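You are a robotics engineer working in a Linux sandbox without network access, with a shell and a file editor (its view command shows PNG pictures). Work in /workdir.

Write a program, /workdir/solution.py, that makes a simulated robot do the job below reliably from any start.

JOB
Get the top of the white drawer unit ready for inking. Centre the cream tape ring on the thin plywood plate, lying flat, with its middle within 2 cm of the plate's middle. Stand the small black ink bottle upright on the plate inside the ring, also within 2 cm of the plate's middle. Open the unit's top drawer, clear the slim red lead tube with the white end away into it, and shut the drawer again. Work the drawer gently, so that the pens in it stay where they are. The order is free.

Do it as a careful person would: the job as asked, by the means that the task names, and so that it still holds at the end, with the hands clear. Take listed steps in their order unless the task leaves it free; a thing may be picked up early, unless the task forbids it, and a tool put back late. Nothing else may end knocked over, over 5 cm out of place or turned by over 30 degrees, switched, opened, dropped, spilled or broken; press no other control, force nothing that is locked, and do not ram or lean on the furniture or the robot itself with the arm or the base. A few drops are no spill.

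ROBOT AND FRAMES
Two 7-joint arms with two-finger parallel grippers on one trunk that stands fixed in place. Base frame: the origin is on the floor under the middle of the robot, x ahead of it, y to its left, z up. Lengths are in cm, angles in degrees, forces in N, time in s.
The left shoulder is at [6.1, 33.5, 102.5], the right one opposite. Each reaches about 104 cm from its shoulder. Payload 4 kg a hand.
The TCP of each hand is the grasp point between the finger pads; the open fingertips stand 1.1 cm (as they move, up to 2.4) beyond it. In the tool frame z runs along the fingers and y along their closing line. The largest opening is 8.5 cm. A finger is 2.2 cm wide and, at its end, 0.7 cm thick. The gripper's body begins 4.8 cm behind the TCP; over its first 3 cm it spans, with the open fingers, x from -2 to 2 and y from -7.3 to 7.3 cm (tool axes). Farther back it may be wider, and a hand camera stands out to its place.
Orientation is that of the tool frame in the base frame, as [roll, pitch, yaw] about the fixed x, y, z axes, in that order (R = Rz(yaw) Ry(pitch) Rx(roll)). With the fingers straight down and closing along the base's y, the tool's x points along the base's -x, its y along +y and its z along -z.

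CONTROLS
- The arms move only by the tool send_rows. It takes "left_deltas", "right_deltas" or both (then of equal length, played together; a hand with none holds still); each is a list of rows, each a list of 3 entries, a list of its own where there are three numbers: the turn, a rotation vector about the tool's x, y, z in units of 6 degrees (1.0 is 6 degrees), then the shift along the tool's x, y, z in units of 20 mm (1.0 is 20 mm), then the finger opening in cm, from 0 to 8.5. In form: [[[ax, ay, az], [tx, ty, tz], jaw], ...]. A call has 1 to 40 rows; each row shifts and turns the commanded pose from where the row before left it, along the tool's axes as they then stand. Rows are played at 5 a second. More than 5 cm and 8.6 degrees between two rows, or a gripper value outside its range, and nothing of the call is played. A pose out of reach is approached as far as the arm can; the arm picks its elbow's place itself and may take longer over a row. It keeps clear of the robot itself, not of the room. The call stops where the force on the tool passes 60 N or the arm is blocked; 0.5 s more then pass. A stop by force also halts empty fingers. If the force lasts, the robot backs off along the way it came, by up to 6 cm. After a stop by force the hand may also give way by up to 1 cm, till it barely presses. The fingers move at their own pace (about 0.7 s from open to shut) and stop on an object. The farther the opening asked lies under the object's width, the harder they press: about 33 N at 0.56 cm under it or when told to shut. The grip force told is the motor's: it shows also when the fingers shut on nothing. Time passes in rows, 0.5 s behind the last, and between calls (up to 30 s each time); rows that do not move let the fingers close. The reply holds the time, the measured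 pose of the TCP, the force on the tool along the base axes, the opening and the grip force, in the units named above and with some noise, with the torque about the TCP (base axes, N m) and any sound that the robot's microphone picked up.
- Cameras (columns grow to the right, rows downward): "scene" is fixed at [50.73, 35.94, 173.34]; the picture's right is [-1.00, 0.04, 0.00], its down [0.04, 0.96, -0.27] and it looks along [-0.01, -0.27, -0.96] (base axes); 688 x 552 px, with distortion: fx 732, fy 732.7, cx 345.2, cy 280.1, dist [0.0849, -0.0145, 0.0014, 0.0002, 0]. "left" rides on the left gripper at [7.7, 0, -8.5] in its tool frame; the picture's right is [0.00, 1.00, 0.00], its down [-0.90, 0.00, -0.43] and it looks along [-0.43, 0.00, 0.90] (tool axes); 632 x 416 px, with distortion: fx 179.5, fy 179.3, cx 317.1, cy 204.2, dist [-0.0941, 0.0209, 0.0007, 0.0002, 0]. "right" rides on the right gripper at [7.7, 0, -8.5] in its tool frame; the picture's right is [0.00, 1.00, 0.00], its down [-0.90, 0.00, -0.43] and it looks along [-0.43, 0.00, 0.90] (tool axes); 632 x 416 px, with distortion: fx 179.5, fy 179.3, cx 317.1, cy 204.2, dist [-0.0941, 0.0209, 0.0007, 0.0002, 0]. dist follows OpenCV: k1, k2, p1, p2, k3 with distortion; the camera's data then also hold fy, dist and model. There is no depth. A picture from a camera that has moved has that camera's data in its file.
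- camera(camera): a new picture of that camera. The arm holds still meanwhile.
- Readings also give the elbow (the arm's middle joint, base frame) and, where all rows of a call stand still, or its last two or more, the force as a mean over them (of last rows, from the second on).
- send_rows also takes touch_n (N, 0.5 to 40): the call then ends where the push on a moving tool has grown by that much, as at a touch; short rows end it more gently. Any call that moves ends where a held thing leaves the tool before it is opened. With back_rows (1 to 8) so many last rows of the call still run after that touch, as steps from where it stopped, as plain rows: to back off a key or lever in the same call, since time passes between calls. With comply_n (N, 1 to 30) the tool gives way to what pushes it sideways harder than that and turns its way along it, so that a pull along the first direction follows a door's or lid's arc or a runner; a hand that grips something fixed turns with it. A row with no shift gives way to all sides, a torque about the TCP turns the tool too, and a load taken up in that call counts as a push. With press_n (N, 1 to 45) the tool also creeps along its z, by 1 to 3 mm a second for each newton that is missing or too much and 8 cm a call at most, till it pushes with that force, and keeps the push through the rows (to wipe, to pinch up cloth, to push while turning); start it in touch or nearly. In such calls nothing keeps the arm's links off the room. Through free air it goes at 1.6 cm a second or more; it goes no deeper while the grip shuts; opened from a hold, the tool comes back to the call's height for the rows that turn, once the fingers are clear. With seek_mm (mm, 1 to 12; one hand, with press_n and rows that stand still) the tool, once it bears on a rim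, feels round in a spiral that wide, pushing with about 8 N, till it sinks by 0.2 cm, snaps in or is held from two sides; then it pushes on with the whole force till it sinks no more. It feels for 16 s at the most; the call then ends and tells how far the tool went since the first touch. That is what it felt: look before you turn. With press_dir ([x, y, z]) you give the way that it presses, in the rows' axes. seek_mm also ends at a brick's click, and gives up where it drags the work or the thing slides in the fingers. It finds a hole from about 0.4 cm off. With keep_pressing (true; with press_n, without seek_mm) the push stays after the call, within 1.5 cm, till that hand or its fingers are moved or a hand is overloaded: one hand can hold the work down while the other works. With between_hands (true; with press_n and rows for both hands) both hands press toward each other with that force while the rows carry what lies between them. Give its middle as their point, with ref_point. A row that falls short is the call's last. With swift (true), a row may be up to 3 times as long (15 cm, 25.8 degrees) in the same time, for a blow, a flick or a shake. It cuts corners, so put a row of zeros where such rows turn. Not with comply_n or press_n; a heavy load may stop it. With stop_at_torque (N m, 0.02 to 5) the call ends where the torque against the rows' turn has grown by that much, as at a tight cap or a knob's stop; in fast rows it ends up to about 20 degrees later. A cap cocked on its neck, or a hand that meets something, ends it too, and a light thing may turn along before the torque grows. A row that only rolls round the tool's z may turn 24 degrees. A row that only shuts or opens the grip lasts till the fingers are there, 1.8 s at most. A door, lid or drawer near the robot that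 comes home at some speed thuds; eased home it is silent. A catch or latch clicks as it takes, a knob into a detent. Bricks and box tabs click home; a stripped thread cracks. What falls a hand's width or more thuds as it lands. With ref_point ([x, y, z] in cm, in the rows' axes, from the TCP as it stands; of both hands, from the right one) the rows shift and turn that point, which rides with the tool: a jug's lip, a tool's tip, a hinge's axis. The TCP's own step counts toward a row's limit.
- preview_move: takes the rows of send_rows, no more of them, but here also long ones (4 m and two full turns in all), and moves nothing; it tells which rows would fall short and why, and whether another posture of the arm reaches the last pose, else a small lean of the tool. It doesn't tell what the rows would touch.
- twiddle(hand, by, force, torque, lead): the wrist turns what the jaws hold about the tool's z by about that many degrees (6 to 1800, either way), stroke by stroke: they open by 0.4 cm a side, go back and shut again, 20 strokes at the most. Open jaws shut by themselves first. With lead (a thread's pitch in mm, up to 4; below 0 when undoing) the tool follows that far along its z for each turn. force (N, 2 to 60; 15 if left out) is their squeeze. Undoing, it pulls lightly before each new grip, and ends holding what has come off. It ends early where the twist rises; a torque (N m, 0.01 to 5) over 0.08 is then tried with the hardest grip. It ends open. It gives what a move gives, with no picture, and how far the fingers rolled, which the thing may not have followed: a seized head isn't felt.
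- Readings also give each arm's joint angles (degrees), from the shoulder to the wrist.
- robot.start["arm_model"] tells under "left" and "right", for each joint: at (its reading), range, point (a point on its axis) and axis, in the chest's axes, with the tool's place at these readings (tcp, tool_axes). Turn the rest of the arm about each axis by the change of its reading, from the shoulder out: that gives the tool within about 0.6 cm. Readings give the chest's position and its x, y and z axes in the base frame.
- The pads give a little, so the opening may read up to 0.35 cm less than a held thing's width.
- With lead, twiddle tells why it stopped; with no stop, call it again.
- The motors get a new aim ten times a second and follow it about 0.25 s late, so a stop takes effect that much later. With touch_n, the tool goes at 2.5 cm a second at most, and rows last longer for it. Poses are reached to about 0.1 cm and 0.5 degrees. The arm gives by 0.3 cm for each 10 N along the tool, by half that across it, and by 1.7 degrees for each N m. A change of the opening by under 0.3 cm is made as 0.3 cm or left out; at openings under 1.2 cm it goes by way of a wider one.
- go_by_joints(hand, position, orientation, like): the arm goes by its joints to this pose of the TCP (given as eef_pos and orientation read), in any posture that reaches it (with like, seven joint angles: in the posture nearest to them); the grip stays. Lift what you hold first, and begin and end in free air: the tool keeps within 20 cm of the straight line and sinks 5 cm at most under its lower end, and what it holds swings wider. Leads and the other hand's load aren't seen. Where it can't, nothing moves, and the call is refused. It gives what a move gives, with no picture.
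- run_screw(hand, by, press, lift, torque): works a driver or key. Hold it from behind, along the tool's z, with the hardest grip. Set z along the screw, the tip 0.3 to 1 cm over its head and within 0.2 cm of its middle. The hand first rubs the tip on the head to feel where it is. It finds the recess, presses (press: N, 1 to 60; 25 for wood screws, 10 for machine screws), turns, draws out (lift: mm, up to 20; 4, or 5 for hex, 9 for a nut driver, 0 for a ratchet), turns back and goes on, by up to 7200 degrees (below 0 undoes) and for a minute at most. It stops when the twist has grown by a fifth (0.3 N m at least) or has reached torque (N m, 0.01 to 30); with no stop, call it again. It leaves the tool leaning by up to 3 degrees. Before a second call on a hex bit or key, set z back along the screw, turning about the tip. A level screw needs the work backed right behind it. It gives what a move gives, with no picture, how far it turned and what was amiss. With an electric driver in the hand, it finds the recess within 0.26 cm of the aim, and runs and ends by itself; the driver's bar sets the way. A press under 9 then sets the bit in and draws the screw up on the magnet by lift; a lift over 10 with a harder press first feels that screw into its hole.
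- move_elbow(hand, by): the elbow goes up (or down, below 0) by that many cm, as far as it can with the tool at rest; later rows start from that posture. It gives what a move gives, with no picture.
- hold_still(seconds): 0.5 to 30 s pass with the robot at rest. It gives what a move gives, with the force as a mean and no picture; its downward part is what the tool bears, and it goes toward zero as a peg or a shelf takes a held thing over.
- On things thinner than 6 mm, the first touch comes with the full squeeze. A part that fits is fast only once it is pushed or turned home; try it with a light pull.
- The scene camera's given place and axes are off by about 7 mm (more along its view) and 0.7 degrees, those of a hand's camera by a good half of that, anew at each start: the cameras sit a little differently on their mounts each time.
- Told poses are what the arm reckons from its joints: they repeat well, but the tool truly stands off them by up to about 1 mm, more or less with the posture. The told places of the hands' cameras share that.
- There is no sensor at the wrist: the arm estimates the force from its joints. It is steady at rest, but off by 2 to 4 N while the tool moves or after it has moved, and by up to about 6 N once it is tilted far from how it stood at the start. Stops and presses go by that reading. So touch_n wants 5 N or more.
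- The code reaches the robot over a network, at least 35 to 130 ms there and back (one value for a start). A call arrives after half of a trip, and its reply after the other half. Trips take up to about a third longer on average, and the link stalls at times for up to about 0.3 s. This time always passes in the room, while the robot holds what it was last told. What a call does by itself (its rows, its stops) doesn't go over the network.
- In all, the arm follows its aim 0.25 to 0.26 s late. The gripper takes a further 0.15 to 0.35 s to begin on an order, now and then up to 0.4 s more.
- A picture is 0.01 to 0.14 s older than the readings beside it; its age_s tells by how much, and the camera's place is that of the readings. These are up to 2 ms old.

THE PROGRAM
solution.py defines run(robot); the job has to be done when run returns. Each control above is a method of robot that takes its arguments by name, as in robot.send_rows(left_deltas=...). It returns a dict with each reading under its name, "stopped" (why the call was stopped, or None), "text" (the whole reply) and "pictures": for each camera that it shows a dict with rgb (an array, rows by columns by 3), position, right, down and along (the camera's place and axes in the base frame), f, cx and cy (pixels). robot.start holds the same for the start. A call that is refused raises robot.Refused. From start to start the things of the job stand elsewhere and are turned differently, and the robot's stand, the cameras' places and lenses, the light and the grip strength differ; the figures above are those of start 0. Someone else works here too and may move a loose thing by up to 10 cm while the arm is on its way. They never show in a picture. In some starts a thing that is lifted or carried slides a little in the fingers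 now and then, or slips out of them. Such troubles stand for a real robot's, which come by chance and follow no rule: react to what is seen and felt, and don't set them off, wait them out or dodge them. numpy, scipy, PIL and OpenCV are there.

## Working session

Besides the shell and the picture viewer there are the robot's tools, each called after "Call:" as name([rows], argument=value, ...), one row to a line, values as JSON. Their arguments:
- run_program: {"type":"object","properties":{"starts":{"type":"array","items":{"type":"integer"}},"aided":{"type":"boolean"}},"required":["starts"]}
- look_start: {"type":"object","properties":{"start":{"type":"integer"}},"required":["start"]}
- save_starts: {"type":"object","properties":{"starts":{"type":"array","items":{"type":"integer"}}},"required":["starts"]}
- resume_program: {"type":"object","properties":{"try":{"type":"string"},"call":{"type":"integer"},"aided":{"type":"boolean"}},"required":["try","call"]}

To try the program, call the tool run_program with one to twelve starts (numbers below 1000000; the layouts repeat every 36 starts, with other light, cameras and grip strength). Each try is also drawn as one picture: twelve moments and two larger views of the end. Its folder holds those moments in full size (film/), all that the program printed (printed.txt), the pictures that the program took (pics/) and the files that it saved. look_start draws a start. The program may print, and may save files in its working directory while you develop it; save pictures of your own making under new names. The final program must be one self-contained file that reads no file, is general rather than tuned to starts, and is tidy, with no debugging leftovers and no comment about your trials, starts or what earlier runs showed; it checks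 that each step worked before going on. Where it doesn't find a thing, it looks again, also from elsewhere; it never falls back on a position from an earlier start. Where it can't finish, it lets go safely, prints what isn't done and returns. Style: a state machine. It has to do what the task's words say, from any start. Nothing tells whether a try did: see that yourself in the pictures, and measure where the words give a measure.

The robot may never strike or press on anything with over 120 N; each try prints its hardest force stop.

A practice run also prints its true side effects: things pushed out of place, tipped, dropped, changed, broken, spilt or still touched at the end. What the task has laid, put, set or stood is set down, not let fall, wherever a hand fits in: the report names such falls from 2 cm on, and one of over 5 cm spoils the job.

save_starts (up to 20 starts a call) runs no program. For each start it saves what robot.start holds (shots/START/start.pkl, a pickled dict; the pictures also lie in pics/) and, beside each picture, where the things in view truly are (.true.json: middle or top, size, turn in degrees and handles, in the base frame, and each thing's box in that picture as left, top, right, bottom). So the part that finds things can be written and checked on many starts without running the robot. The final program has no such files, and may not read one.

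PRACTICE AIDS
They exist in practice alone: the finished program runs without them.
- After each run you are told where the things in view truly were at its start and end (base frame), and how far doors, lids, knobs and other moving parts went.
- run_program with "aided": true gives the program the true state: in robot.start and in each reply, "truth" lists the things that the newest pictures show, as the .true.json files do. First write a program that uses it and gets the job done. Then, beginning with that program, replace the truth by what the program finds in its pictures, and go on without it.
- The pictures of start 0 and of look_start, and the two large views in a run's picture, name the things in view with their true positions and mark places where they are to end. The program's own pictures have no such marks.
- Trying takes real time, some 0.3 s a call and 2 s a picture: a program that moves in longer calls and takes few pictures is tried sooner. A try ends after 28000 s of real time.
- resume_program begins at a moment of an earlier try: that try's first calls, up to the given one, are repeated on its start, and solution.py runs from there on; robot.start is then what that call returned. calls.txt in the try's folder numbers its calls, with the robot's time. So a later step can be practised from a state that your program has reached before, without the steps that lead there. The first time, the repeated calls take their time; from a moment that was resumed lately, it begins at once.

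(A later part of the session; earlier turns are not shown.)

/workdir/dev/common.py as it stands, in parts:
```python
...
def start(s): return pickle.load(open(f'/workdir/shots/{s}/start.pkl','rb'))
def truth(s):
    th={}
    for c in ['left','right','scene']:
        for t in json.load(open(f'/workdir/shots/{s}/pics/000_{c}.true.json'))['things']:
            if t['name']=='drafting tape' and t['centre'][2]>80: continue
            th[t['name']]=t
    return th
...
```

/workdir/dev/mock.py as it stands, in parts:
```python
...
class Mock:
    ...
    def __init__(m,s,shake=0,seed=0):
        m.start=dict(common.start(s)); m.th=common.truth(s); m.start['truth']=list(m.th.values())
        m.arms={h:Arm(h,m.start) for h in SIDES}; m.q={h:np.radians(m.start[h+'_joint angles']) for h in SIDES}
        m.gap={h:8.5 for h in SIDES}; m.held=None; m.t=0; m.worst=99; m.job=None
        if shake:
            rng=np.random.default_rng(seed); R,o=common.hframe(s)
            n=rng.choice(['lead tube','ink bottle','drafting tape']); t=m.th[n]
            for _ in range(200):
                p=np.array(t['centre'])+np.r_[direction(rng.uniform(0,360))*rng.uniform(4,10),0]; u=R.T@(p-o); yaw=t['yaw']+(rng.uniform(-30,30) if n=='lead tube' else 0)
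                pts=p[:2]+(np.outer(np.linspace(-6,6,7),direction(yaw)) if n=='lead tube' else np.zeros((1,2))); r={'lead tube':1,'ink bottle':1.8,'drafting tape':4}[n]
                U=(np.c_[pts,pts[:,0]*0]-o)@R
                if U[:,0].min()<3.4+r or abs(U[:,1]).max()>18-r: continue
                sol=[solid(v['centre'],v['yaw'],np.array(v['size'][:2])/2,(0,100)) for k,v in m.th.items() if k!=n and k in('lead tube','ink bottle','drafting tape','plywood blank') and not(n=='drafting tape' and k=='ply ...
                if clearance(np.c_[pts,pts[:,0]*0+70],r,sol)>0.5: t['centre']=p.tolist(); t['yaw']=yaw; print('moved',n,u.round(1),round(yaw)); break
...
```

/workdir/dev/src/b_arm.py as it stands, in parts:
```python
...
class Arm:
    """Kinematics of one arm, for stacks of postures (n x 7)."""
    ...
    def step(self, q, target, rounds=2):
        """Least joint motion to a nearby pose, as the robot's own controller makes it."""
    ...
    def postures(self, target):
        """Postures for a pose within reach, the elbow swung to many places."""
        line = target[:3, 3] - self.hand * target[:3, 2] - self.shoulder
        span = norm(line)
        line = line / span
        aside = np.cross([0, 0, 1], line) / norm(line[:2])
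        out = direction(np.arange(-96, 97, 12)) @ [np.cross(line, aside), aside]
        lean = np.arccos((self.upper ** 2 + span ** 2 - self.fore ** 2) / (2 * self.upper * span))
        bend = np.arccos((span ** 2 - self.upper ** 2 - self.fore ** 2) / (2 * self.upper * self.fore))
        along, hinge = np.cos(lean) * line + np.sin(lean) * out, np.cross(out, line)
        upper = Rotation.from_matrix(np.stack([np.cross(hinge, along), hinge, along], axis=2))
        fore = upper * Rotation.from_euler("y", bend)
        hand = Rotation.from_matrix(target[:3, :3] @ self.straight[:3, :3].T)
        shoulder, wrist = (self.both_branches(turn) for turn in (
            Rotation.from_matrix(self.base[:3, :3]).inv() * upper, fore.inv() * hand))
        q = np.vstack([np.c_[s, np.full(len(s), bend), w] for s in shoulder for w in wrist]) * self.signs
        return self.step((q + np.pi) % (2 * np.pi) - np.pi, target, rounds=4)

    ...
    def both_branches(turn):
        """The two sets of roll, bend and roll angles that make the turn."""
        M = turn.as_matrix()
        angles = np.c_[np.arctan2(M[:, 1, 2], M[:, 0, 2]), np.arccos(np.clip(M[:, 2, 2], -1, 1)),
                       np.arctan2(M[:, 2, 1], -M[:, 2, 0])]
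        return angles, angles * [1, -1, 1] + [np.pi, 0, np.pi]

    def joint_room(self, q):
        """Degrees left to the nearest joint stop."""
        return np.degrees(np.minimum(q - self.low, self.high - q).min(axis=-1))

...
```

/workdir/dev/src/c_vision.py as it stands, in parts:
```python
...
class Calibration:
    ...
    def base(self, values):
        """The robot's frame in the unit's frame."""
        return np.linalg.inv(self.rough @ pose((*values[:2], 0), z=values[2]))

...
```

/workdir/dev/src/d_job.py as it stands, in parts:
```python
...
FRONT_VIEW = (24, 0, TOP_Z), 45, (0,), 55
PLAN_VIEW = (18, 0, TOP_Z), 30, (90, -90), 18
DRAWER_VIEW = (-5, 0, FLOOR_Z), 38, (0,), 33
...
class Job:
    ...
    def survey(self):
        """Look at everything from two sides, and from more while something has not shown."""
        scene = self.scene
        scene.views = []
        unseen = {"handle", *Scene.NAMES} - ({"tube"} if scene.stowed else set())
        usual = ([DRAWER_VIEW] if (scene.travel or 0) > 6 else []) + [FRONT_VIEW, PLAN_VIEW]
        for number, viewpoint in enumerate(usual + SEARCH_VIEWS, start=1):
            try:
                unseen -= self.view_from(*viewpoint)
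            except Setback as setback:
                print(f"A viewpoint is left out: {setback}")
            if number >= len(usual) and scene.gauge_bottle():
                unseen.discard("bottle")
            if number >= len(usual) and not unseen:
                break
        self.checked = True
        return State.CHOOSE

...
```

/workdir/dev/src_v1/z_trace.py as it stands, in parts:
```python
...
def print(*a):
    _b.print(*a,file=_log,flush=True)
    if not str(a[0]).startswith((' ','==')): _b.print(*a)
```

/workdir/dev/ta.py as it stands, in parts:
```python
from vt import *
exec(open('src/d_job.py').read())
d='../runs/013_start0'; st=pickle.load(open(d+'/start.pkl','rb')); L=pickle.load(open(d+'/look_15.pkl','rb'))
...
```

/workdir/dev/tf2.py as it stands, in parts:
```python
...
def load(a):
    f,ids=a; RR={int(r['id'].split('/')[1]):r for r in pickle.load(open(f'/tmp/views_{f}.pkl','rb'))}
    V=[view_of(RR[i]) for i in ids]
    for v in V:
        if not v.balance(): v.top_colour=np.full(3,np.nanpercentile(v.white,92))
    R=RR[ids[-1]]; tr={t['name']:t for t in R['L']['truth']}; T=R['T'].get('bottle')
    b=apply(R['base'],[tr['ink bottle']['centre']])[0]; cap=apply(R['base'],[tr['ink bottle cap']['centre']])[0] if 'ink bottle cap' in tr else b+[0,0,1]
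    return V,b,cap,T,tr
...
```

```bash
cd /workdir/runs; grep -n -B14 -A12 "refused\|did not arrive" 016_start105/log.txt | cut -c1-210; echo ------; grep -v " hop " 016_start107/log.txt | grep -B12 -A14 "not in the fingers" | cut -c1-230; echo -----;  grep -v " hop " 016_start95/log.txt | grep -B6 -A14 "^STAND_BOTTLE:" | cut -c1-230
```

```text
28-    t49 r 2  [-25.68, -0.33, 62.27] F [1.5, 1.1, 0.9] gap 2.84 0.1  
29-    t51 r 6  [-29.95, -1.6, 64.46] F [2.0, -0.5, 1.8] gap 2.84 0.0  
30-  look 4 r [-35, -11, 67] tr 21.85 H   pl*(27.2,5.0) ri*(27.1,2.3) bo*(12.2,-12.0) tu*(12.2,3.4,75) |  cpu0.1
31-== STOW_TUBE
32-  plan right [15, 33] cost 2.0 q [-20, 44, -36, 128, 23, -6, 33] cpu 0.0
33-    t55 hop right [29, -56, -3, 1, -28, 27, 62] err 4.4
34-    t57 r 2  [-26.75, -5.88, 79.36] F [0.8, -1.0, 2.9] gap 8.51 0.1  
35-  look 5 r [-25, -5, 90] tr 21.9 H   pl*(27.2,5.0) ri*(27.1,2.3) bo*(12.2,-12.0) tu*(12.2,3.4,75) | pl 0.10/0.0 ri 0.14/0.3 bo 0.14/0.0 tu 0.10/0.1 cpu0.6
36-  spots [(0.0, [-10.1, -6.5]), (0.15, [-11.6, -6.5]), (0.15, [-8.6, -6.5]), (0.19, [-10.1, -5.0]), (0.34, [-11.6, -5.0])]
37-  plan left [0, 0, 0, 0, [-11.6, -6.5], 0, False] cost 3.4 q [-154, -62, -139, 57, -37, 73, -111] cpu 1.5
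38-    t66 hop right [-11, -44, 35, -3, -27, 61, 0] err 5.4
39-    t69 hop left [-8, -36, 37, -13, 16, -29, 0] err 1.1
40-    t70 hop left [-4, -7, -1, 4, 6, -4, 0] err 3.8
41-    t72 hop left [-4, -14, -11, 8, 7, 5, 2] err 1.1
42:STOW_TUBE: a move was refused: it found no way there; nothing moved
43-== RECOVER
44-  look 6 r [-57, -20, 104] tr 21.85 H   pl*(27.2,5.0) ri*(27.1,2.3) bo*(12.2,-12.0) tu*(12.2,3.4,75) | pl 0.10/0.0 ri 0.10/0.0 bo 0.10/0.0 tu 0.10/0.0 cpu0.2
45-== SURVEY
46-  plan right [15, 33] cost 2.0 q [-20, 44, -36, 128, 24, -6, 32] cpu 0.0
47-    t76 hop right [16, 44, -31, 3, 24, -61, 3] err 4.3
48-  look 7 r [-25, -5, 90] tr 21.9 H   pl*(27.2,5.0) ri*(27.1,2.3) bo*(12.2,-12.0) tu*(12.2,3.4,75) | pl 0.10/0.0 ri 0.13/0.4 bo 0.14/0.0 tu 0.10/0.1 cpu0.6
49-  plan right [0, 55] cost 0.5 q [4, 49, -33, 125, 0, -40, 30] cpu 0.0
50-    t79 hop right [24, 5, 4, -3, -20, -34, -6] err 2.3
51-  look 8 r [-13, 0, 95] tr 21.9 -   pl(27.2,5.0) ri(27.1,2.3) bo(12.2,-12.0) tu(12.2,3.4,75) | pl 0.90/1.0 ri 1.04/1.0 bo 1.07/0.9 tu 1.09/1.0 cpu0.9
52-  plan right [-30, 18] cost 4.7 q [46, 58, 0, 44, 10, 62, -35] cpu 0.1
53-    t84 hop right [20, 5, 16, -40, 5, 51, -31] err 0.5
54-    t87 hop right [21, 5, 16, -40, 5, 51, -32] err 0.6
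55-    t87 hop right [41, 10, 31, -80, 9, 102, -63] err 0.6
56-  look 9 r [10, 5, 98] tr 21.9 -   pl(27.2,5.0) ri(27.1,2.3) bo(12.2,-12.0) tu(12.2,3.4,75) | pl 0.96/1.0 ri 1.06/1.0 bo 0.99/0.7 tu 1.08/1.0 cpu0.6
57-  fit 3 0.68 [12.2, -12.1, -14.7, 70.0, -0.3]
58-== STOW_TUBE
59-  plan right [0, 18] cost 2.4 q [29, 29, -1, 114, -14, 20, 28] cpu 0.0
60-    t96 hop right [-17, -29, -1, 70, -24, -42, 62] err 0.4
61-  look 10 r [-17, 0, 95] tr 21.9 -   pl*(27.2,5.0) ri*(27.1,2.3) bo*(12.2,-12.0) tu*(12.2,3.4,75) | pl 0.10/0.0 ri 0.16/0.7 bo 0.18/0.2 tu 0.10/0.0 cpu0.3
62-  spots [(0.0, [-10.1, -6.5]), (0.04, [-10.1, -5.0]), (0.15, [-11.6, -6.5]), (0.15, [-8.6, -6.5]), (0.19, [-11.6, -5.0])]
63-  plan left [0, 0, 0, 0, [-11.6, -6.5], 0, False] cost 3.5 q [-150, -65, -126, 57, -48, 78, -106] cpu 1.5
64-    t103 hop right [-29, -29, 1, 11, 13, 36, 0] err 6.9
65:STOW_TUBE: the left arm did not arrive: None
66-== RECOVER
67-  look 11 r [-44, -10, 104] tr 22.0 H   pl*(27.2,5.0) ri*(27.1,2.3) bo*(12.2,-12.0) tu*(12.2,3.4,75) | pl 0.10/0.0 ri 0.10/0.0 bo 0.10/0.0 tu 0.10/0.0 cpu0.2
68-== SURVEY
69-  plan right [0, 18] cost 3.0 q [29, 29, -1, 114, -14, 20, 28] cpu 0.0
70-    t108 hop right [22, 30, -7, -11, -14, -35, 0] err 1.3
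71-  look 12 r [-17, 0, 95] tr 22.0 -   pl*(27.2,5.0) ri*(27.1,2.3) bo*(12.2,-12.0) tu*(12.2,3.4,75) | pl 0.10/0.0 ri 0.15/0.6 bo 0.17/0.2 tu 0.10/0.0 cpu0.3
72-  plan right [0, 55] cost 1.4 q [15, 45, -17, 125, 11, -41, 12] cpu 0.0
73-    t113 hop right [-14, 16, -16, 11, 24, -61, -15] err 0.1
74-  look 13 r [-13, 0, 95] tr 22.0 -   pl(27.2,5.0) ri(27.1,2.3) bo(12.2,-12.0) tu(12.2,3.4,75) | pl 0.88/1.0 ri 1.03/1.0 bo 1.07/0.9 tu 1.09/1.0 cpu0.7
75-  plan right [-30, 18] cost 5.3 q [46, 58, 0, 44, 10, 62, -35] cpu 0.0
76-    t117 hop right [16, 7, 9, -40, 0, 52, -23] err 3.0
77-    t120 hop right [15, 7, 8, -40, 3, 51, -26] err 1.1
------
    t58 r 2  [-24.51, -11.23, 79.34] F [0.2, -1.9, 0.9] gap 8.51 0.0  
  look 5 r [-23, -10, 91] tr 22.0 H   pl*(27.1,5.0) ri*(27.1,2.2) bo(12.1,-12.1) tu(10.7,-0.6,5) | pl 0.11/0.5 ri 0.39/0.7 bo 0.61/0.4 tu 0.72/0.6 cpu0.5
  spots [(0.0, [-10.2, -6.5]), (0.15, [-11.7, -6.5]), (0.15, [-8.7, -6.5]), (0.19, [-10.2, -5.0]), (0.34, [-11.7, -5.0])]
  plan right [0, 12, 0, 0, [-10.2, -6.5], 0, False] cost 2.1 q [21, 73, -64, 48, 63, 71, -14] cpu 0.4
  look 6 r [15, 0, 92] tr 22.0 -   pl(27.2,5.1) ri(27.2,2.2) bo(12.2,-12.2) tu(10.7,-0.7,5) | pl 0.85/0.7 ri 1.08/0.8 bo 0.98/0.8 tu 1.01/1.0 cpu0.7
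    t67 r 2  [8.4, -0.82, 81.58] F [-1.0, -2.4, 0.3] gap 4.51 0.0  
    t69 r 3  [9.47, -0.79, 77.18] F [0.8, -0.8, 0.3] gap 4.51 0.1  
  look 7 r [16, 0, 88] tr 22.0 -   pl(27.2,5.1) ri(27.2,2.2) bo(12.2,-12.0) tu(10.7,-0.6,5) | pl 0.79/0.6 ri 0.86/0.5 bo 0.96/0.7 tu 1.02/1.0 cpu0.7
    t70 r 1  [9.37, -0.78, 76.62] F [-0.3, -2.5, 0.6] gap 4.51 0.2  
    t72 r 8 {'touch_n': 9} [10.31, -0.67, 72.7] F [2.2, -2.7, 1.6] gap 4.51 0.0  
    t75 r 2  [10.26, -0.66, 72.72] F [1.4, -2.0, 3.5] gap 1.6 16.6  
    t76 r 2  [10.27, -0.66, 74.43] F [0.5, -1.1, 1.1] gap 1.6 0.0  
STOW_TUBE: the tube is not in the fingers
== RECOVER
    t77 r 2  [10.23, -0.67, 74.44] F [0.3, -1.6, 0.1] gap 3.47 0.1  
    t81 r 11 {'touch_n': 15} [8.81, -0.8, 81.33] F [-0.7, -0.4, 0.7] gap 3.47 0.0  
  look 8 r [15, 0, 92] tr 22.0 -   pl(27.2,5.1) ri(27.2,2.2) bo(12.2,-12.0) tu(10.7,-0.9,3) | pl 0.88/0.7 ri 1.08/0.9 bo 0.96/0.8 tu 0.90/1.0 cpu0.6
== SURVEY
  plan right [0, 18] cost 2.5 q [-6, 40, -61, 124, 72, 35, -58] cpu 0.0
    t87 r 2  [-21.46, -0.0, 84.44] F [1.2, -2.4, 0.9] gap 8.51 0.2  
  look 9 r [-16, 0, 95] tr 22.0 -   pl*(27.2,5.1) ri*(27.2,2.2) bo*(12.2,-12.0) tu*(10.7,-0.9,3) | pl 0.10/0.0 ri 0.25/0.5 bo 0.17/0.2 tu 0.39/0.3 cpu0.6
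  plan right [15, 55] cost 1.8 q [-13, 50, -33, 121, 46, -28, 9] cpu 0.0
  look 10 r [-12, -9, 96] tr 22.0 -   pl(27.2,5.1) ri(27.2,2.2) bo(12.2,-12.0) tu(10.7,-0.9,3) | pl 0.89/1.0 ri 1.05/1.0 bo 1.07/1.0 tu 1.09/1.0 cpu1.0
  plan left [-90, 5] cost 3.8 q [40, 56, 77, 83, -59, 83, 82] cpu 0.0
  look 11 l [18, 3, 100] tr 22.0 -   pl(27.2,5.1) ri(27.2,2.2) bo(12.2,-12.0) tu(10.7,-0.9,3) | pl 0.97/1.0 ri 1.07/1.0 bo 0.99/0.7 tu 0.53/1.0 cpu0.9
  fit 3 0.62 [12.0, -12.0, -5.0, 70.1, 5.8]
  plan left [0, 18] cost 1.0 q [61, 69, 66, 57, -43, 73, -59] cpu 0.0
-----
  look 16 l [14, -16, 89] tr 0.1 -  stowed pl(27.2,5.0) bo(12.2,-12.0) ri(27.2,5.0) | pl 0.80/0.5 ri 0.82/0.5 bo 1.00/1.0 tu 0.01/0.9 cpu0.4
    t163 l 1  [11.77, -10.95, 78.85] F [0.2, 0.9, -0.1] gap 6.98 0.0  
    t165 l 9 {'touch_n': 9} [12.0, -11.59, 74.87] F [0.7, -0.3, 0.4] gap 6.98 0.0  
    t167 l 2  [11.98, -11.59, 74.87] F [0.4, -0.1, 0.6] gap 3.13 24.1  
    t168 l 4  [12.05, -11.71, 78.4] F [1.2, -0.7, -1.5] gap 3.13 24.0  
    t171 l 23  [16.88, -6.2, 78.43] F [0.2, 1.0, -0.8] gap 2.23 1.9 stopped in row 9 (left hand): the held thing left the tool; the commanded p 
STAND_BOTTLE: the left hand was stopped: stopped in row 9 (left hand): the held thing left the tool; the commanded pose is now the measured one
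== RECOVER
    t172 l 2  [16.87, -6.2, 78.44] F [0.1, 0.9, -0.7] gap 5.11 0.2  
    t176 l 11 {'touch_n': 15} [16.18, -4.9, 85.3] F [0.3, 1.1, -0.7] gap 5.11 0.1  
  look 17 l [19, -10, 95] tr 0.1 -  stowed pl(27.2,5.0) ri(27.2,5.0) bo(16.1,-8.0) | pl 0.93/0.6 ri 0.93/0.9 bo 0.75/1.0 tu 0.05/0.5 cpu0.5
== SURVEY
  plan left [0, 55] cost 1.5 q [80, 58, 29, 84, 32, 63, -126] cpu 0.0
    t188 l 2  [-10.47, -0.08, 84.53] F [0.2, 0.4, -0.8] gap 8.53 0.1  
  look 18 l [-13, 0, 96] tr 0.0 H  stowed pl(27.2,5.0) ri(27.2,5.0) bo(16.1,-8.0) | pl 0.98/1.0 ri 1.04/1.0 bo 1.07/1.0 tu 0.04/0.4 cpu0.6
  plan left [-90, 5] cost 3.1 q [40, 56, 77, 83, -59, 83, 82] cpu 0.0
  look 19 l [18, 3, 100] tr 0.0 -  stowed pl(27.2,5.0) ri(27.2,5.0) bo(16.1,-8.0) | pl 1.01/1.0 ri 1.06/1.0 bo 0.94/1.0 tu 0.03/0.4 cpu0.6
  fit 2 0.88 [16.1, -8.1, -1.7, 70.1, 0.0]
== STAND_BOTTLE
  plan left [0, 12, False] cost 0.9 q [44, 65, 69, 70, -66, 71, 37] cpu 0.1
  look 20 l [18, -11, 93] tr 0.0 -  stowed pl(27.2,5.0) ri(27.2,5.0) bo(16.1,-8.0) | pl 0.96/0.7 ri 1.04/0.7 bo 0.93/1.0 tu 0.05/0.5 cpu0.5
```

View /workdir/runs/016_start105/film.png

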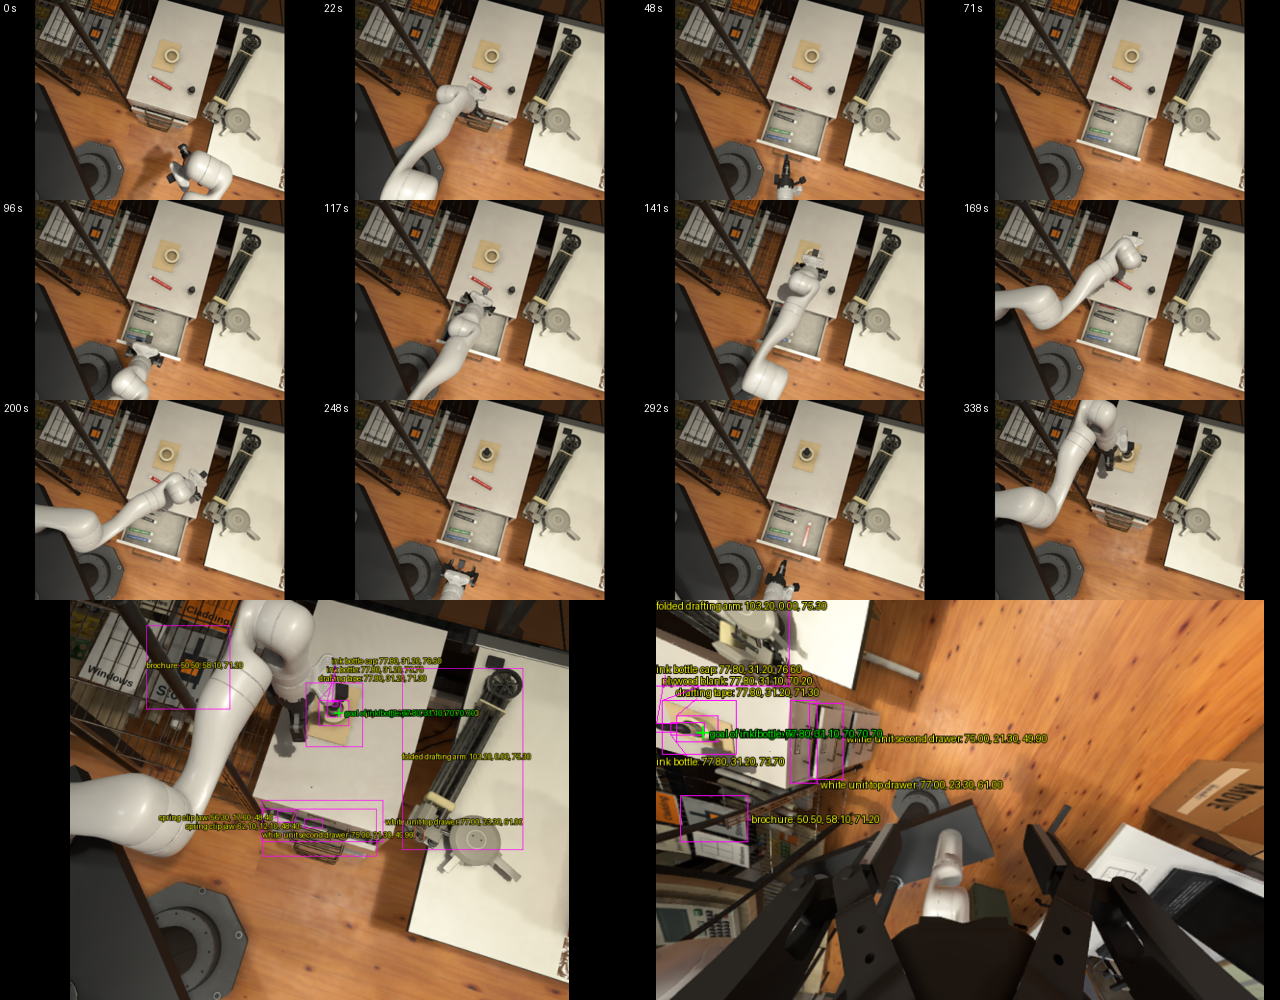

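```bash
cd /workdir/runs/016_start105; grep -n "go_by" calls.txt | sed -n 6,22p | cut -c1-260; sed -n 77,100p log.txt | cut -c1-170; python3 - <<'E'
import pickle,numpy as np
st=pickle.load(open('start.pkl','rb')); print(st['left_joint angles'],st['left_eef_pos'],st['arm_model']['left']['range'])
for n in (5,6,10,11,12,14,15):
    d=pickle.load(open(f'look_{n:02d}.pkl','rb'))['reading']; print(n,d['left_joint angles'],d['left_eef_pos'],d['left_elbow'],d['right_joint angles'])
E
```

```text
8:8 24.4 s go_by_joints
9:9 25.3 s go_by_joints
10:10 27.6 s go_by_joints
11:11 29.9 s go_by_joints
22:22 55.3 s go_by_joints
25:25 66.1 s go_by_joints
26:26 68.9 s go_by_joints
27:27 70.0 s go_by_joints
28:28 71.5 s go_by_joints
30:30 75.9 s go_by_joints
32:32 79.1 s go_by_joints
34:34 83.5 s go_by_joints
35:35 86.9 s go_by_joints
37:37 95.5 s go_by_joints
39:39 102.6 s go_by_joints
40:40 105.4 s go_by_joints
42:42 108.2 s go_by_joints
    t120 hop right [15, 7, 8, -40, 3, 51, -26] err 1.1
    t120 hop right [31, 13, 17, -81, -1, 103, -47] err 1.1
  look 14 r [10, 5, 98] tr 22.0 -   pl(27.2,5.0) ri(27.1,2.3) bo(12.2,-12.0) tu(12.2,3.4,75) | pl 0.96/1.0 ri 1.06/1.0 bo 0.98/0.7 tu 1.08/1.0 cpu0.6
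  fit 3 0.64 [12.2, -12.0, 10.6, 70.1, -0.8]
  plan right [0, 18] cost 2.0 q [18, 57, -14, 60, 8, 48, 17] cpu 0.0
    t128 hop right [-29, -2, -15, 15, -2, -14, 51] err 1.3
  look 15 r [4, -12, 93] tr 22.0 -   pl(27.2,5.0) ri*(27.1,2.3) bo(12.3,-12.0) tu(12.2,3.4,75) | pl 0.72/0.5 ri 0.39/0.9 bo 1.04/1.0 tu 1.10/1.0 cpu0.5
  fit 3 0.93 [12.2, -12.0, -6.0, 70.1, -2.0]
  plan right [0, 18] cost 2.1 q [39, 51, -15, 72, 19, 41, -14] cpu 0.0
    t135 hop right [21, -6, 0, 12, 10, -7, -30] err 1.8
  look 16 r [4, 12, 93] tr 22.0 -   pl(27.2,5.0) ri*(27.1,2.3) bo(12.3,-12.0) tu(12.2,3.3,75) | pl 0.69/0.5 ri 0.37/0.9 bo 0.91/0.6 tu 1.10/1.0 cpu0.5
  fit 3 0.88 [12.2, -12.0, 9.8, 70.0, -1.3]
  plan right [0, 33] cost 1.6 q [34, 74, -13, 30, 9, 43, 7] cpu 0.0
    t141 hop right [-6, 23, 1, -41, -9, 2, 20] err 0.5
  look 17 r [20, 0, 91] tr 22.0 -   pl(27.2,5.0) ri(27.2,2.3) bo*(12.3,-12.0) tu(12.1,3.2,75) | pl 0.93/1.0 ri 1.00/1.0 bo 0.19/0.7 tu 1.00/0.6 cpu0.5
  fit 3 0.56 [12.2, -12.0, 7.8, 70.0, -1.8]
  plan left [0, 33] cost 3.0 q [-103, -61, -152, 67, 9, 64, -110] cpu 0.0
    t149 hop right [-32, -37, 6, 22, -4, 28, 0] err 0.4
    t152 hop right [-32, -37, 7, 22, -4, 29, 0] err 6.4
    t152 hop right [-64, -74, 12, 45, -8, 57, 0] err 6.4
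    t153 hop left [-7, -4, -16, -3, -11, 1, 6] err 3.0
    t154 hop left [-5, -5, -1, -3, -4, -5, 6] err 3.0
    t156 hop left [-9, -13, -16, -11, -8, -8, 10] err 8.0
    t159 hop left [0, -10, -29, 0, -29, -12, 19] err 2.8
[-104.5, 36.3, -58.6, 85.6, 31.4, 75.9, -136.8] [21.71, 76.94, 98.39] [[-175.0, 175.0], [-126.0, 126.0], [-175.0, 175.0], [2.0, 145.0], [-175.0, 175.0], [-117.0, 117.0], [-175.0, 175.0]]
5 [-104.5, 36.2, -58.4, 85.6, 31.3, 75.8, -136.7] [21.71, 76.94, 98.39] [-0.9, 56.42, 136.8] [-18.9, 43.9, -35.4, 127.8, 26.9, -6.4, 28.7]
6 [-113.7, -21.0, -28.7, 83.9, 60.8, 49.9, -134.2] [-3.17, 71.17, 155.88] [11.6, 18.71, 141.7] [-35.3, 0.0, -5.1, 125.0, -0.2, 54.9, 29.1]
10 [-113.6, -20.9, -28.7, 83.8, 60.7, 50.0, -134.1] [-3.17, 71.17, 155.88] [11.6, 18.71, 141.7] [28.7, 29.3, -0.8, 114.2, -13.2, 19.5, 27.4]
11 [-85.2, -27.5, -48.2, 85.8, 76.0, 88.8, -163.3] [11.68, 53.77, 155.15] [3.6, 13.31, 139.6] [6.8, -0.4, 6.8, 125.4, 0.0, 54.8, 27.4]
12 [-85.2, -27.5, -48.2, 85.8, 76.0, 88.8, -163.3] [11.68, 53.77, 155.16] [3.6, 13.31, 139.6] [28.7, 29.4, -1.1, 114.0, -12.5, 19.8, 26.5]
14 [-85.2, -27.5, -48.2, 85.8, 76.0, 88.8, -163.2] [11.68, 53.77, 155.16] [3.6, 13.31, 139.6] [46.5, 58.5, 1.0, 44.3, 9.5, 62.0, -34.3]
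15 [-85.2, -27.5, -48.2, 85.8, 75.9, 88.8, -163.2] [11.69, 53.77, 155.16] [3.6, 13.31, 139.6] [17.4, 56.9, -15.6, 59.2, 8.9, 48.2, 15.8]
```

```bash
cd /workdir/dev; python3 - <<'E'
from common import *
for s in range(36):
    st=start(s); print(s,np.round(st['left_joint angles']).astype(int).tolist(),np.round(st['right_joint angles']).astype(int).tolist(),end='\n' if s%2 else ' | ')
E
grep -h "  plan" ../runs/0{08,10,16}*/log.txt | python3 -c "
import sys,re,collections
c=collections.Counter()
for l in sys.stdin:
    q=eval(re.search(r' q (\[.*\])',l).group(1)); c[(l.split()[1],q[1]<0,q[5]<0)]+=1
print(c)"
grep -h " hop " ../runs/0{08,10,16}*/log.txt | awk '{print $NF}' | sort -n | awk '{a[NR]=$1} END{print NR,a[int(NR*.5)],a[int(NR*.9)],a[int(NR*.99)],a[NR]}'
```

```text
0 [15, 1, -9, 120, 0, 60, 155] [3, 34, -34, 78, 19, 73, 142] | 1 [-54, 26, 28, 83, -12, 75, -97] [53, 29, 1, 76, -1, 75, 128]
2 [-11, 19, -36, 112, 14, 53, 148] [12, 36, -28, 69, 16, 79, 142] | 3 [7, 2, -18, 119, 0, 59, 154] [-2, 35, -40, 80, 23, 73, 140]
4 [40, 45, 66, 92, -42, 72, -146] [-2, 35, -39, 82, 23, 71, 140] | 5 [-17, 43, -47, 80, 32, 70, 147] [-12, 30, -45, 85, 22, 74, 145]
6 [16, 43, 52, 80, -34, 73, -142] [22, 28, -19, 83, 10, 71, 137] | 7 [-24, 29, -40, 82, 19, 76, 163] [27, 26, -13, 80, 6, 74, 140]
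8 [-26, 17, -43, 122, 16, 47, 153] [2, 34, -39, 74, 21, 79, 141] | 9 [-3, 8, -32, 121, 5, 53, 147] [-19, 32, -55, 86, 27, 76, 141]
10 [18, 35, 51, 76, -27, 81, -147] [6, 38, -34, 79, 22, 69, 138] | 11 [22, -2, -1, 120, 0, 61, 157] [2, 35, -38, 76, 21, 76, 140]
12 [1, 14, -35, 119, 10, 50, 139] [-6, 34, -42, 86, 24, 69, 141] | 13 [-30, 24, -58, 117, 26, 52, 138] [21, 30, -21, 88, 12, 64, 136]
14 [28, 40, 48, 84, -31, 70, -156] [9, 41, -31, 80, 22, 64, 137] | 15 [-23, 11, -55, 123, 12, 51, 140] [3, 39, -34, 85, 24, 63, 138]
16 [121, -34, 80, 115, 35, 75, 127] [10, 40, -29, 80, 20, 65, 138] | 17 [37, 35, 62, 86, -31, 78, -153] [-21, 46, -57, 79, 38, 76, 142]
18 [45, -3, 20, 119, 1, 64, 155] [9, 38, -31, 77, 20, 70, 139] | 19 [-7, 12, -39, 122, 10, 49, 142] [-14, 33, -48, 89, 26, 69, 141]
20 [-2, 5, -28, 124, 3, 52, 152] [-1, 37, -37, 85, 23, 66, 139] | 21 [6, 4, -24, 112, 2, 64, 149] [0, 35, -39, 80, 22, 72, 140]
22 [-103, 62, -70, 59, 56, 89, -131] [23, 33, -18, 91, 11, 58, 136] | 23 [-16, 22, -47, 109, 19, 57, 141] [6, 36, -33, 77, 20, 72, 140]
24 [-11, 11, -46, 117, 10, 55, 140] [12, 38, -25, 77, 16, 69, 141] | 25 [-6, 6, -34, 121, 4, 54, 149] [-1, 42, -36, 77, 25, 69, 143]
26 [4, 12, -30, 120, 8, 49, 142] [-11, 43, -43, 77, 29, 71, 147] | 27 [68, -7, 42, 121, 5, 64, 151] [11, 37, -30, 72, 18, 76, 140]
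28 [1, 4, -29, 111, 2, 66, 149] [0, 36, -38, 82, 23, 70, 139] | 29 [-44, 24, -76, 111, 26, 65, 138] [23, 29, -19, 83, 10, 69, 136]
30 [-11, 39, -42, 82, 27, 70, 146] [-34, 39, -61, 85, 35, 76, 150] | 31 [29, 37, 60, 84, -32, 78, -148] [35, 31, -5, 78, 3, 71, 139]
32 [1, 5, -26, 122, 3, 54, 152] [23, 27, -18, 81, 9, 74, 138] | 33 [-38, 21, -65, 115, 23, 58, 142] [12, 37, -28, 72, 17, 75, 141]
34 [-14, 13, -46, 126, 13, 45, 140] [1, 34, -39, 75, 21, 78, 141] | 35 [0, 4, -31, 111, 2, 66, 149] [20, 29, -22, 87, 12, 66, 136]
Counter({('left', False, False): 262, ('right', False, False): 189, ('right', False, True): 114, ('left', True, False): 14, ('left', False, True): 12})
1143 1.3 4.2 6.9 11.6
```

```bash
cd /workdir/dev; python3 - <<'E'
p='src/b_arm.py'; s=open(p).read()
old=s[s.index("        shoulder, wrist = (self.both_branches(turn)"):s.index("    def joint_room")]
new='''        shoulder = np.c_[self.roll_bend_roll(Rotation.from_matrix(self.base[:3, :3]).inv() * upper), [bend] * len(out)]
        wrist = self.roll_bend_roll(fore.inv() * hand)
        flipped = wrist * [1, -1, 1] + [np.pi, 0, np.pi]
        q = np.block([[shoulder, wrist], [shoulder, flipped]]) * self.signs
        return self.step((q + np.pi) % (2 * np.pi) - np.pi, target, rounds=4)

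    @staticmethod
    def roll_bend_roll(turn):
        """The angles about z, y and z again that make the turn."""
        M = turn.as_matrix()
        return np.c_[np.arctan2(M[:, 1, 2], M[:, 0, 2]), np.arccos(np.clip(M[:, 2, 2], -1, 1)),
                     np.arctan2(M[:, 2, 1], -M[:, 2, 0])]

'''
s=s.replace(old,new); open(p,'w').write(s)
p='src/d_job.py'; s=open(p).read()
s=s.replace('''        usual = ([DRAWER_VIEW] if (scene.travel or 0) > 6 else []) + [FRONT_VIEW, PLAN_VIEW]
''','''        usual = [PLAN_VIEW, FRONT_VIEW] if self.tries else [FRONT_VIEW, PLAN_VIEW]     # so that it ends clear of the top
        usual += [DRAWER_VIEW] if (scene.travel or 0) > 6 else []
''')
open(p,'w').write(s)
p='mock.py'; s=open(p).read()
s=s.replace("m.start=dict(common.start(s)); m.th=common.truth(s);","import glob,pickle\n        m.start=dict(common.start(s) if s<36 else pickle.load(open(glob.glob(f'/workdir/runs/*_start{s}/start.pkl')[0],'rb'))); s%=36; m.th=common.truth(s);")
open(p,'w').write(s)
E
python3 -c "
from mock import *
print(Arm('left',common.start(0)).signs,Arm('right',common.start(0)).signs)"
python3 mock.py 0 $(seq 0 35) 37 41 42 43 45 47 48 53 55 56 60 66 80 87 90 93 95 97 98 100 104 105 106 107 > /tmp/m.txt; cut -d' ' -f1-4 /tmp/m.txt | paste - - - - - -;  grep -v "^[0-9]* t[0-9]* cpu[0-9] hops[0-9]* \(<moved[^>]*> \)\?[^<]*<The job is done.>$" /tmp/m.txt | cut -c1-420
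```

```text
[-1.  1.  1.  1.  1.  1.  1.] [ 1.  1. -1.  1. -1.  1. -1.]
0 t168 cpu4 hops30	1 t162 cpu3 hops19	2 t181 cpu5 hops32	3 t170 cpu4 hops23	4 t175 cpu4 hops21	5 t181 cpu5 hops31
6 t181 cpu4 hops20	7 t157 cpu4 hops19	8 t171 cpu4 hops24	9 t159 cpu3 hops26	10 t184 cpu5 hops28	11 t171 cpu5 hops31
12 t174 cpu6 hops27	13 t179 cpu4 hops24	14 t161 cpu3 hops16	15 t168 cpu4 hops30	16 t173 cpu4 hops21	17 t184 cpu3 hops26
18 t166 cpu4 hops26	19 t149 cpu3 hops19	20 t172 cpu5 hops31	21 t174 cpu5 hops31	22 t168 cpu5 hops23	23 t171 cpu5 hops31
24 t165 cpu5 hops26	25 t170 cpu5 hops30	26 t159 cpu3 hops27	27 t166 cpu3 hops22	28 t164 cpu4 hops20	29 t183 cpu5 hops31
30 t192 cpu4 hops26	31 t166 cpu3 hops21	32 t172 cpu6 hops22	33 t169 cpu4 hops25	34 t167 cpu3 hops27	35 t161 cpu3 hops21
37 t163 cpu3 hops20	41 t177 cpu3 hops24	42 t181 cpu3 hops21	43 t168 cpu3 hops26	45 t158 cpu2 hops25	47 t169 cpu3 hops20
48 t174 cpu6 hops26	53 t200 cpu5 hops31	55 t152 cpu2 hops20	56 t189 cpu4 hops25	60 t164 cpu3 hops19	66 t192 cpu4 hops27
80 t169 cpu3 hops24	87 t167 cpu3 hops29	90 t164 cpu3 hops24	93 t175 cpu4 hops33	95 t162 cpu2 hops18	97 t169 cpu4 hops29
98 t158 cpu3 hops25	100 t164 cpu4 hops19	104 t174 cpu4 hops20	105 t196 cpu13 hops33	106 t165 cpu3 hops18	107 t164 cpu3 hops24
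105 t196 cpu13 hops33 r[0,55] r[-30,18] OPEN:r[62,90,-15] STOW:r[15,33] STOW:l[180,0,0,0,[-10.2,-6.5],180,F] SHUT:l[54,-90,0] CENT:l[30,24,F] STAN:l[30,24,F] l[-75,5] l[0,55] <The job is done.>
```

```bash
cd /workdir/dev; grep "hop\|plan\|==" /tmp/mock_105_0.txt | sed -n 10,36p | cut -c1-150; grep "hop\|plan\|==" /tmp/mock_22_0.txt | head -16 | cut -c1-150;  grep "hop\|plan\|==" /tmp/mock_16_0.txt | head -16 | cut -c1-150
```

```text
    t15 hop right [-10, 4, -9, 22, 13, -15, -2] err 0.0
    t17 hop right [-12, 7, -8, 11, 5, -16, -1] err 0.0
    t19 hop right [-23, 14, -15, 13, 4, -30, -1] err 0.0
    t21 hop right [-23, 14, -15, 13, 4, -30, -1] err 0.0
    t21 hop right [-46, 28, -31, 27, 7, -59, -1] err 0.0
== STOW_TUBE
  plan right [15, 33] cost 2.0 q [-20, 44, -36, 128, 24, -6, 32] cpu 0.0
    t43 hop right [27, -55, -4, 1, -28, 29, 63] err 0.0
  plan left [180, 0, 0, 0, [-10.2, -6.5], 180, False] cost 3.9 q [29, 60, 41, 60, -37, 71, 69] cpu 1.1
    t46 hop right [-28, -22, 18, -1, -12, 31, 0] err 0.0
    t48 hop right [-28, -22, 18, -1, -12, 31, 0] err 0.0
    t48 hop right [-55, -44, 36, -3, -24, 61, 0] err 0.0
    t51 hop left [3, -2, 21, -4, -11, 2, 38] err 0.0
    t54 hop left [7, -20, 29, 6, -15, 9, 44] err 0.0
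    t56 hop left [11, -30, 21, 13, -10, 11, 19] err 0.0
    t58 hop left [15, -8, -9, -2, 3, -2, -2] err 0.0
    t61 hop left [42, -17, -24, -9, 12, -6, -2] err 0.0
    t62 hop left [-7, 13, -10, -6, -11, -9, -2] err 0.0
    t68 hop left [55, 66, -7, -39, -34, -4, -107] err 0.0
    t74 hop left [3, 11, 39, 8, -1, -3, 108] err 0.0
    t81 hop left [3, 11, 39, 8, -1, -3, 108] err 0.0
    t81 hop left [6, 22, 78, 16, -1, -5, 216] err 0.0
== SHUT_DRAWER
  plan left [54, -90, 0] cost 1.6 q [79, 88, 11, 43, 33, 83, 136] cpu 0.1
    t108 hop left [20, 7, -9, -8, 34, 9, 14] err 0.0
    t110 hop left [14, 16, -6, -7, 27, 11, 7] err 0.0
== CENTRE_RING
== SURVEY
  plan right [0, 55] cost 1.9 q [31, 45, -17, 128, -8, -47, 16] cpu 0.0
    t7 hop right [8, 12, 1, 38, -19, -106, -120] err 0.0
  plan right [30, 18] cost 4.6 q [31, 62, -13, 39, 1, 66, 39] cpu 0.1
    t10 hop right [0, 9, 2, -45, 4, 57, 11] err 0.0
    t14 hop right [0, 9, 2, -45, 4, 57, 11] err 0.0
    t14 hop right [-1, 17, 4, -89, 9, 113, 23] err 0.0
== OPEN_DRAWER
  plan right [62, 90, -30] cost 2.9 q [9, 83, -10, 99, -115, 57, 81] cpu 0.6
    t21 hop right [-21, 21, 3, 60, -116, -8, 42] err 0.0
== STOW_TUBE
  plan right [30, 33] cost 2.3 q [11, 39, 0, 124, -87, 30, 146] cpu 0.0
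    t41 hop right [14, -50, -2, -1, 22, -47, 37] err 0.0
  plan right [180, 22, 0, 0, [-8.7, -6.5], 0, False] cost 3.8 q [61, 65, 13, 45, -8, 49, -12] cpu 1.5
    t51 hop right [50, 26, 13, -78, 79, 20, -158] err 0.0
== SHUT_DRAWER
== SURVEY
  plan right [0, 55] cost 1.8 q [12, 49, -33, 127, -9, -45, 32] cpu 0.0
    t6 hop right [2, 9, -4, 47, -29, -111, -107] err 0.0
  plan left [-90, 5] cost 4.1 q [31, 58, 74, 74, -60, 85, 82] cpu 0.0
    t11 hop left [-64, 66, -5, -29, -73, 8, -35] err 0.0
    t13 hop left [-26, 27, -1, -12, -22, 3, -10] err 0.0
== OPEN_DRAWER
  plan left [46, 90, -15] cost 2.5 q [71, 86, 47, 60, -6, 66, -11] cpu 0.6
    t16 hop right [-36, -24, 17, -1, 4, 50, 0] err 0.0
    t20 hop right [-36, -24, 17, -1, 4, 50, 0] err 0.0
    t20 hop right [-72, -49, 33, -2, 9, 100, 0] err 0.0
    t25 hop left [36, 25, -24, -12, 49, -17, -83] err 0.0
    t26 hop left [3, 3, -3, -1, 4, -2, -9] err 0.0
== STOW_TUBE
  plan left [0, 33] cost 1.0 q [76, 54, 15, 81, 22, 60, -124] cpu 0.0
    t49 hop left [-5, -36, -29, 42, 32, -29, -100] err 0.0
```

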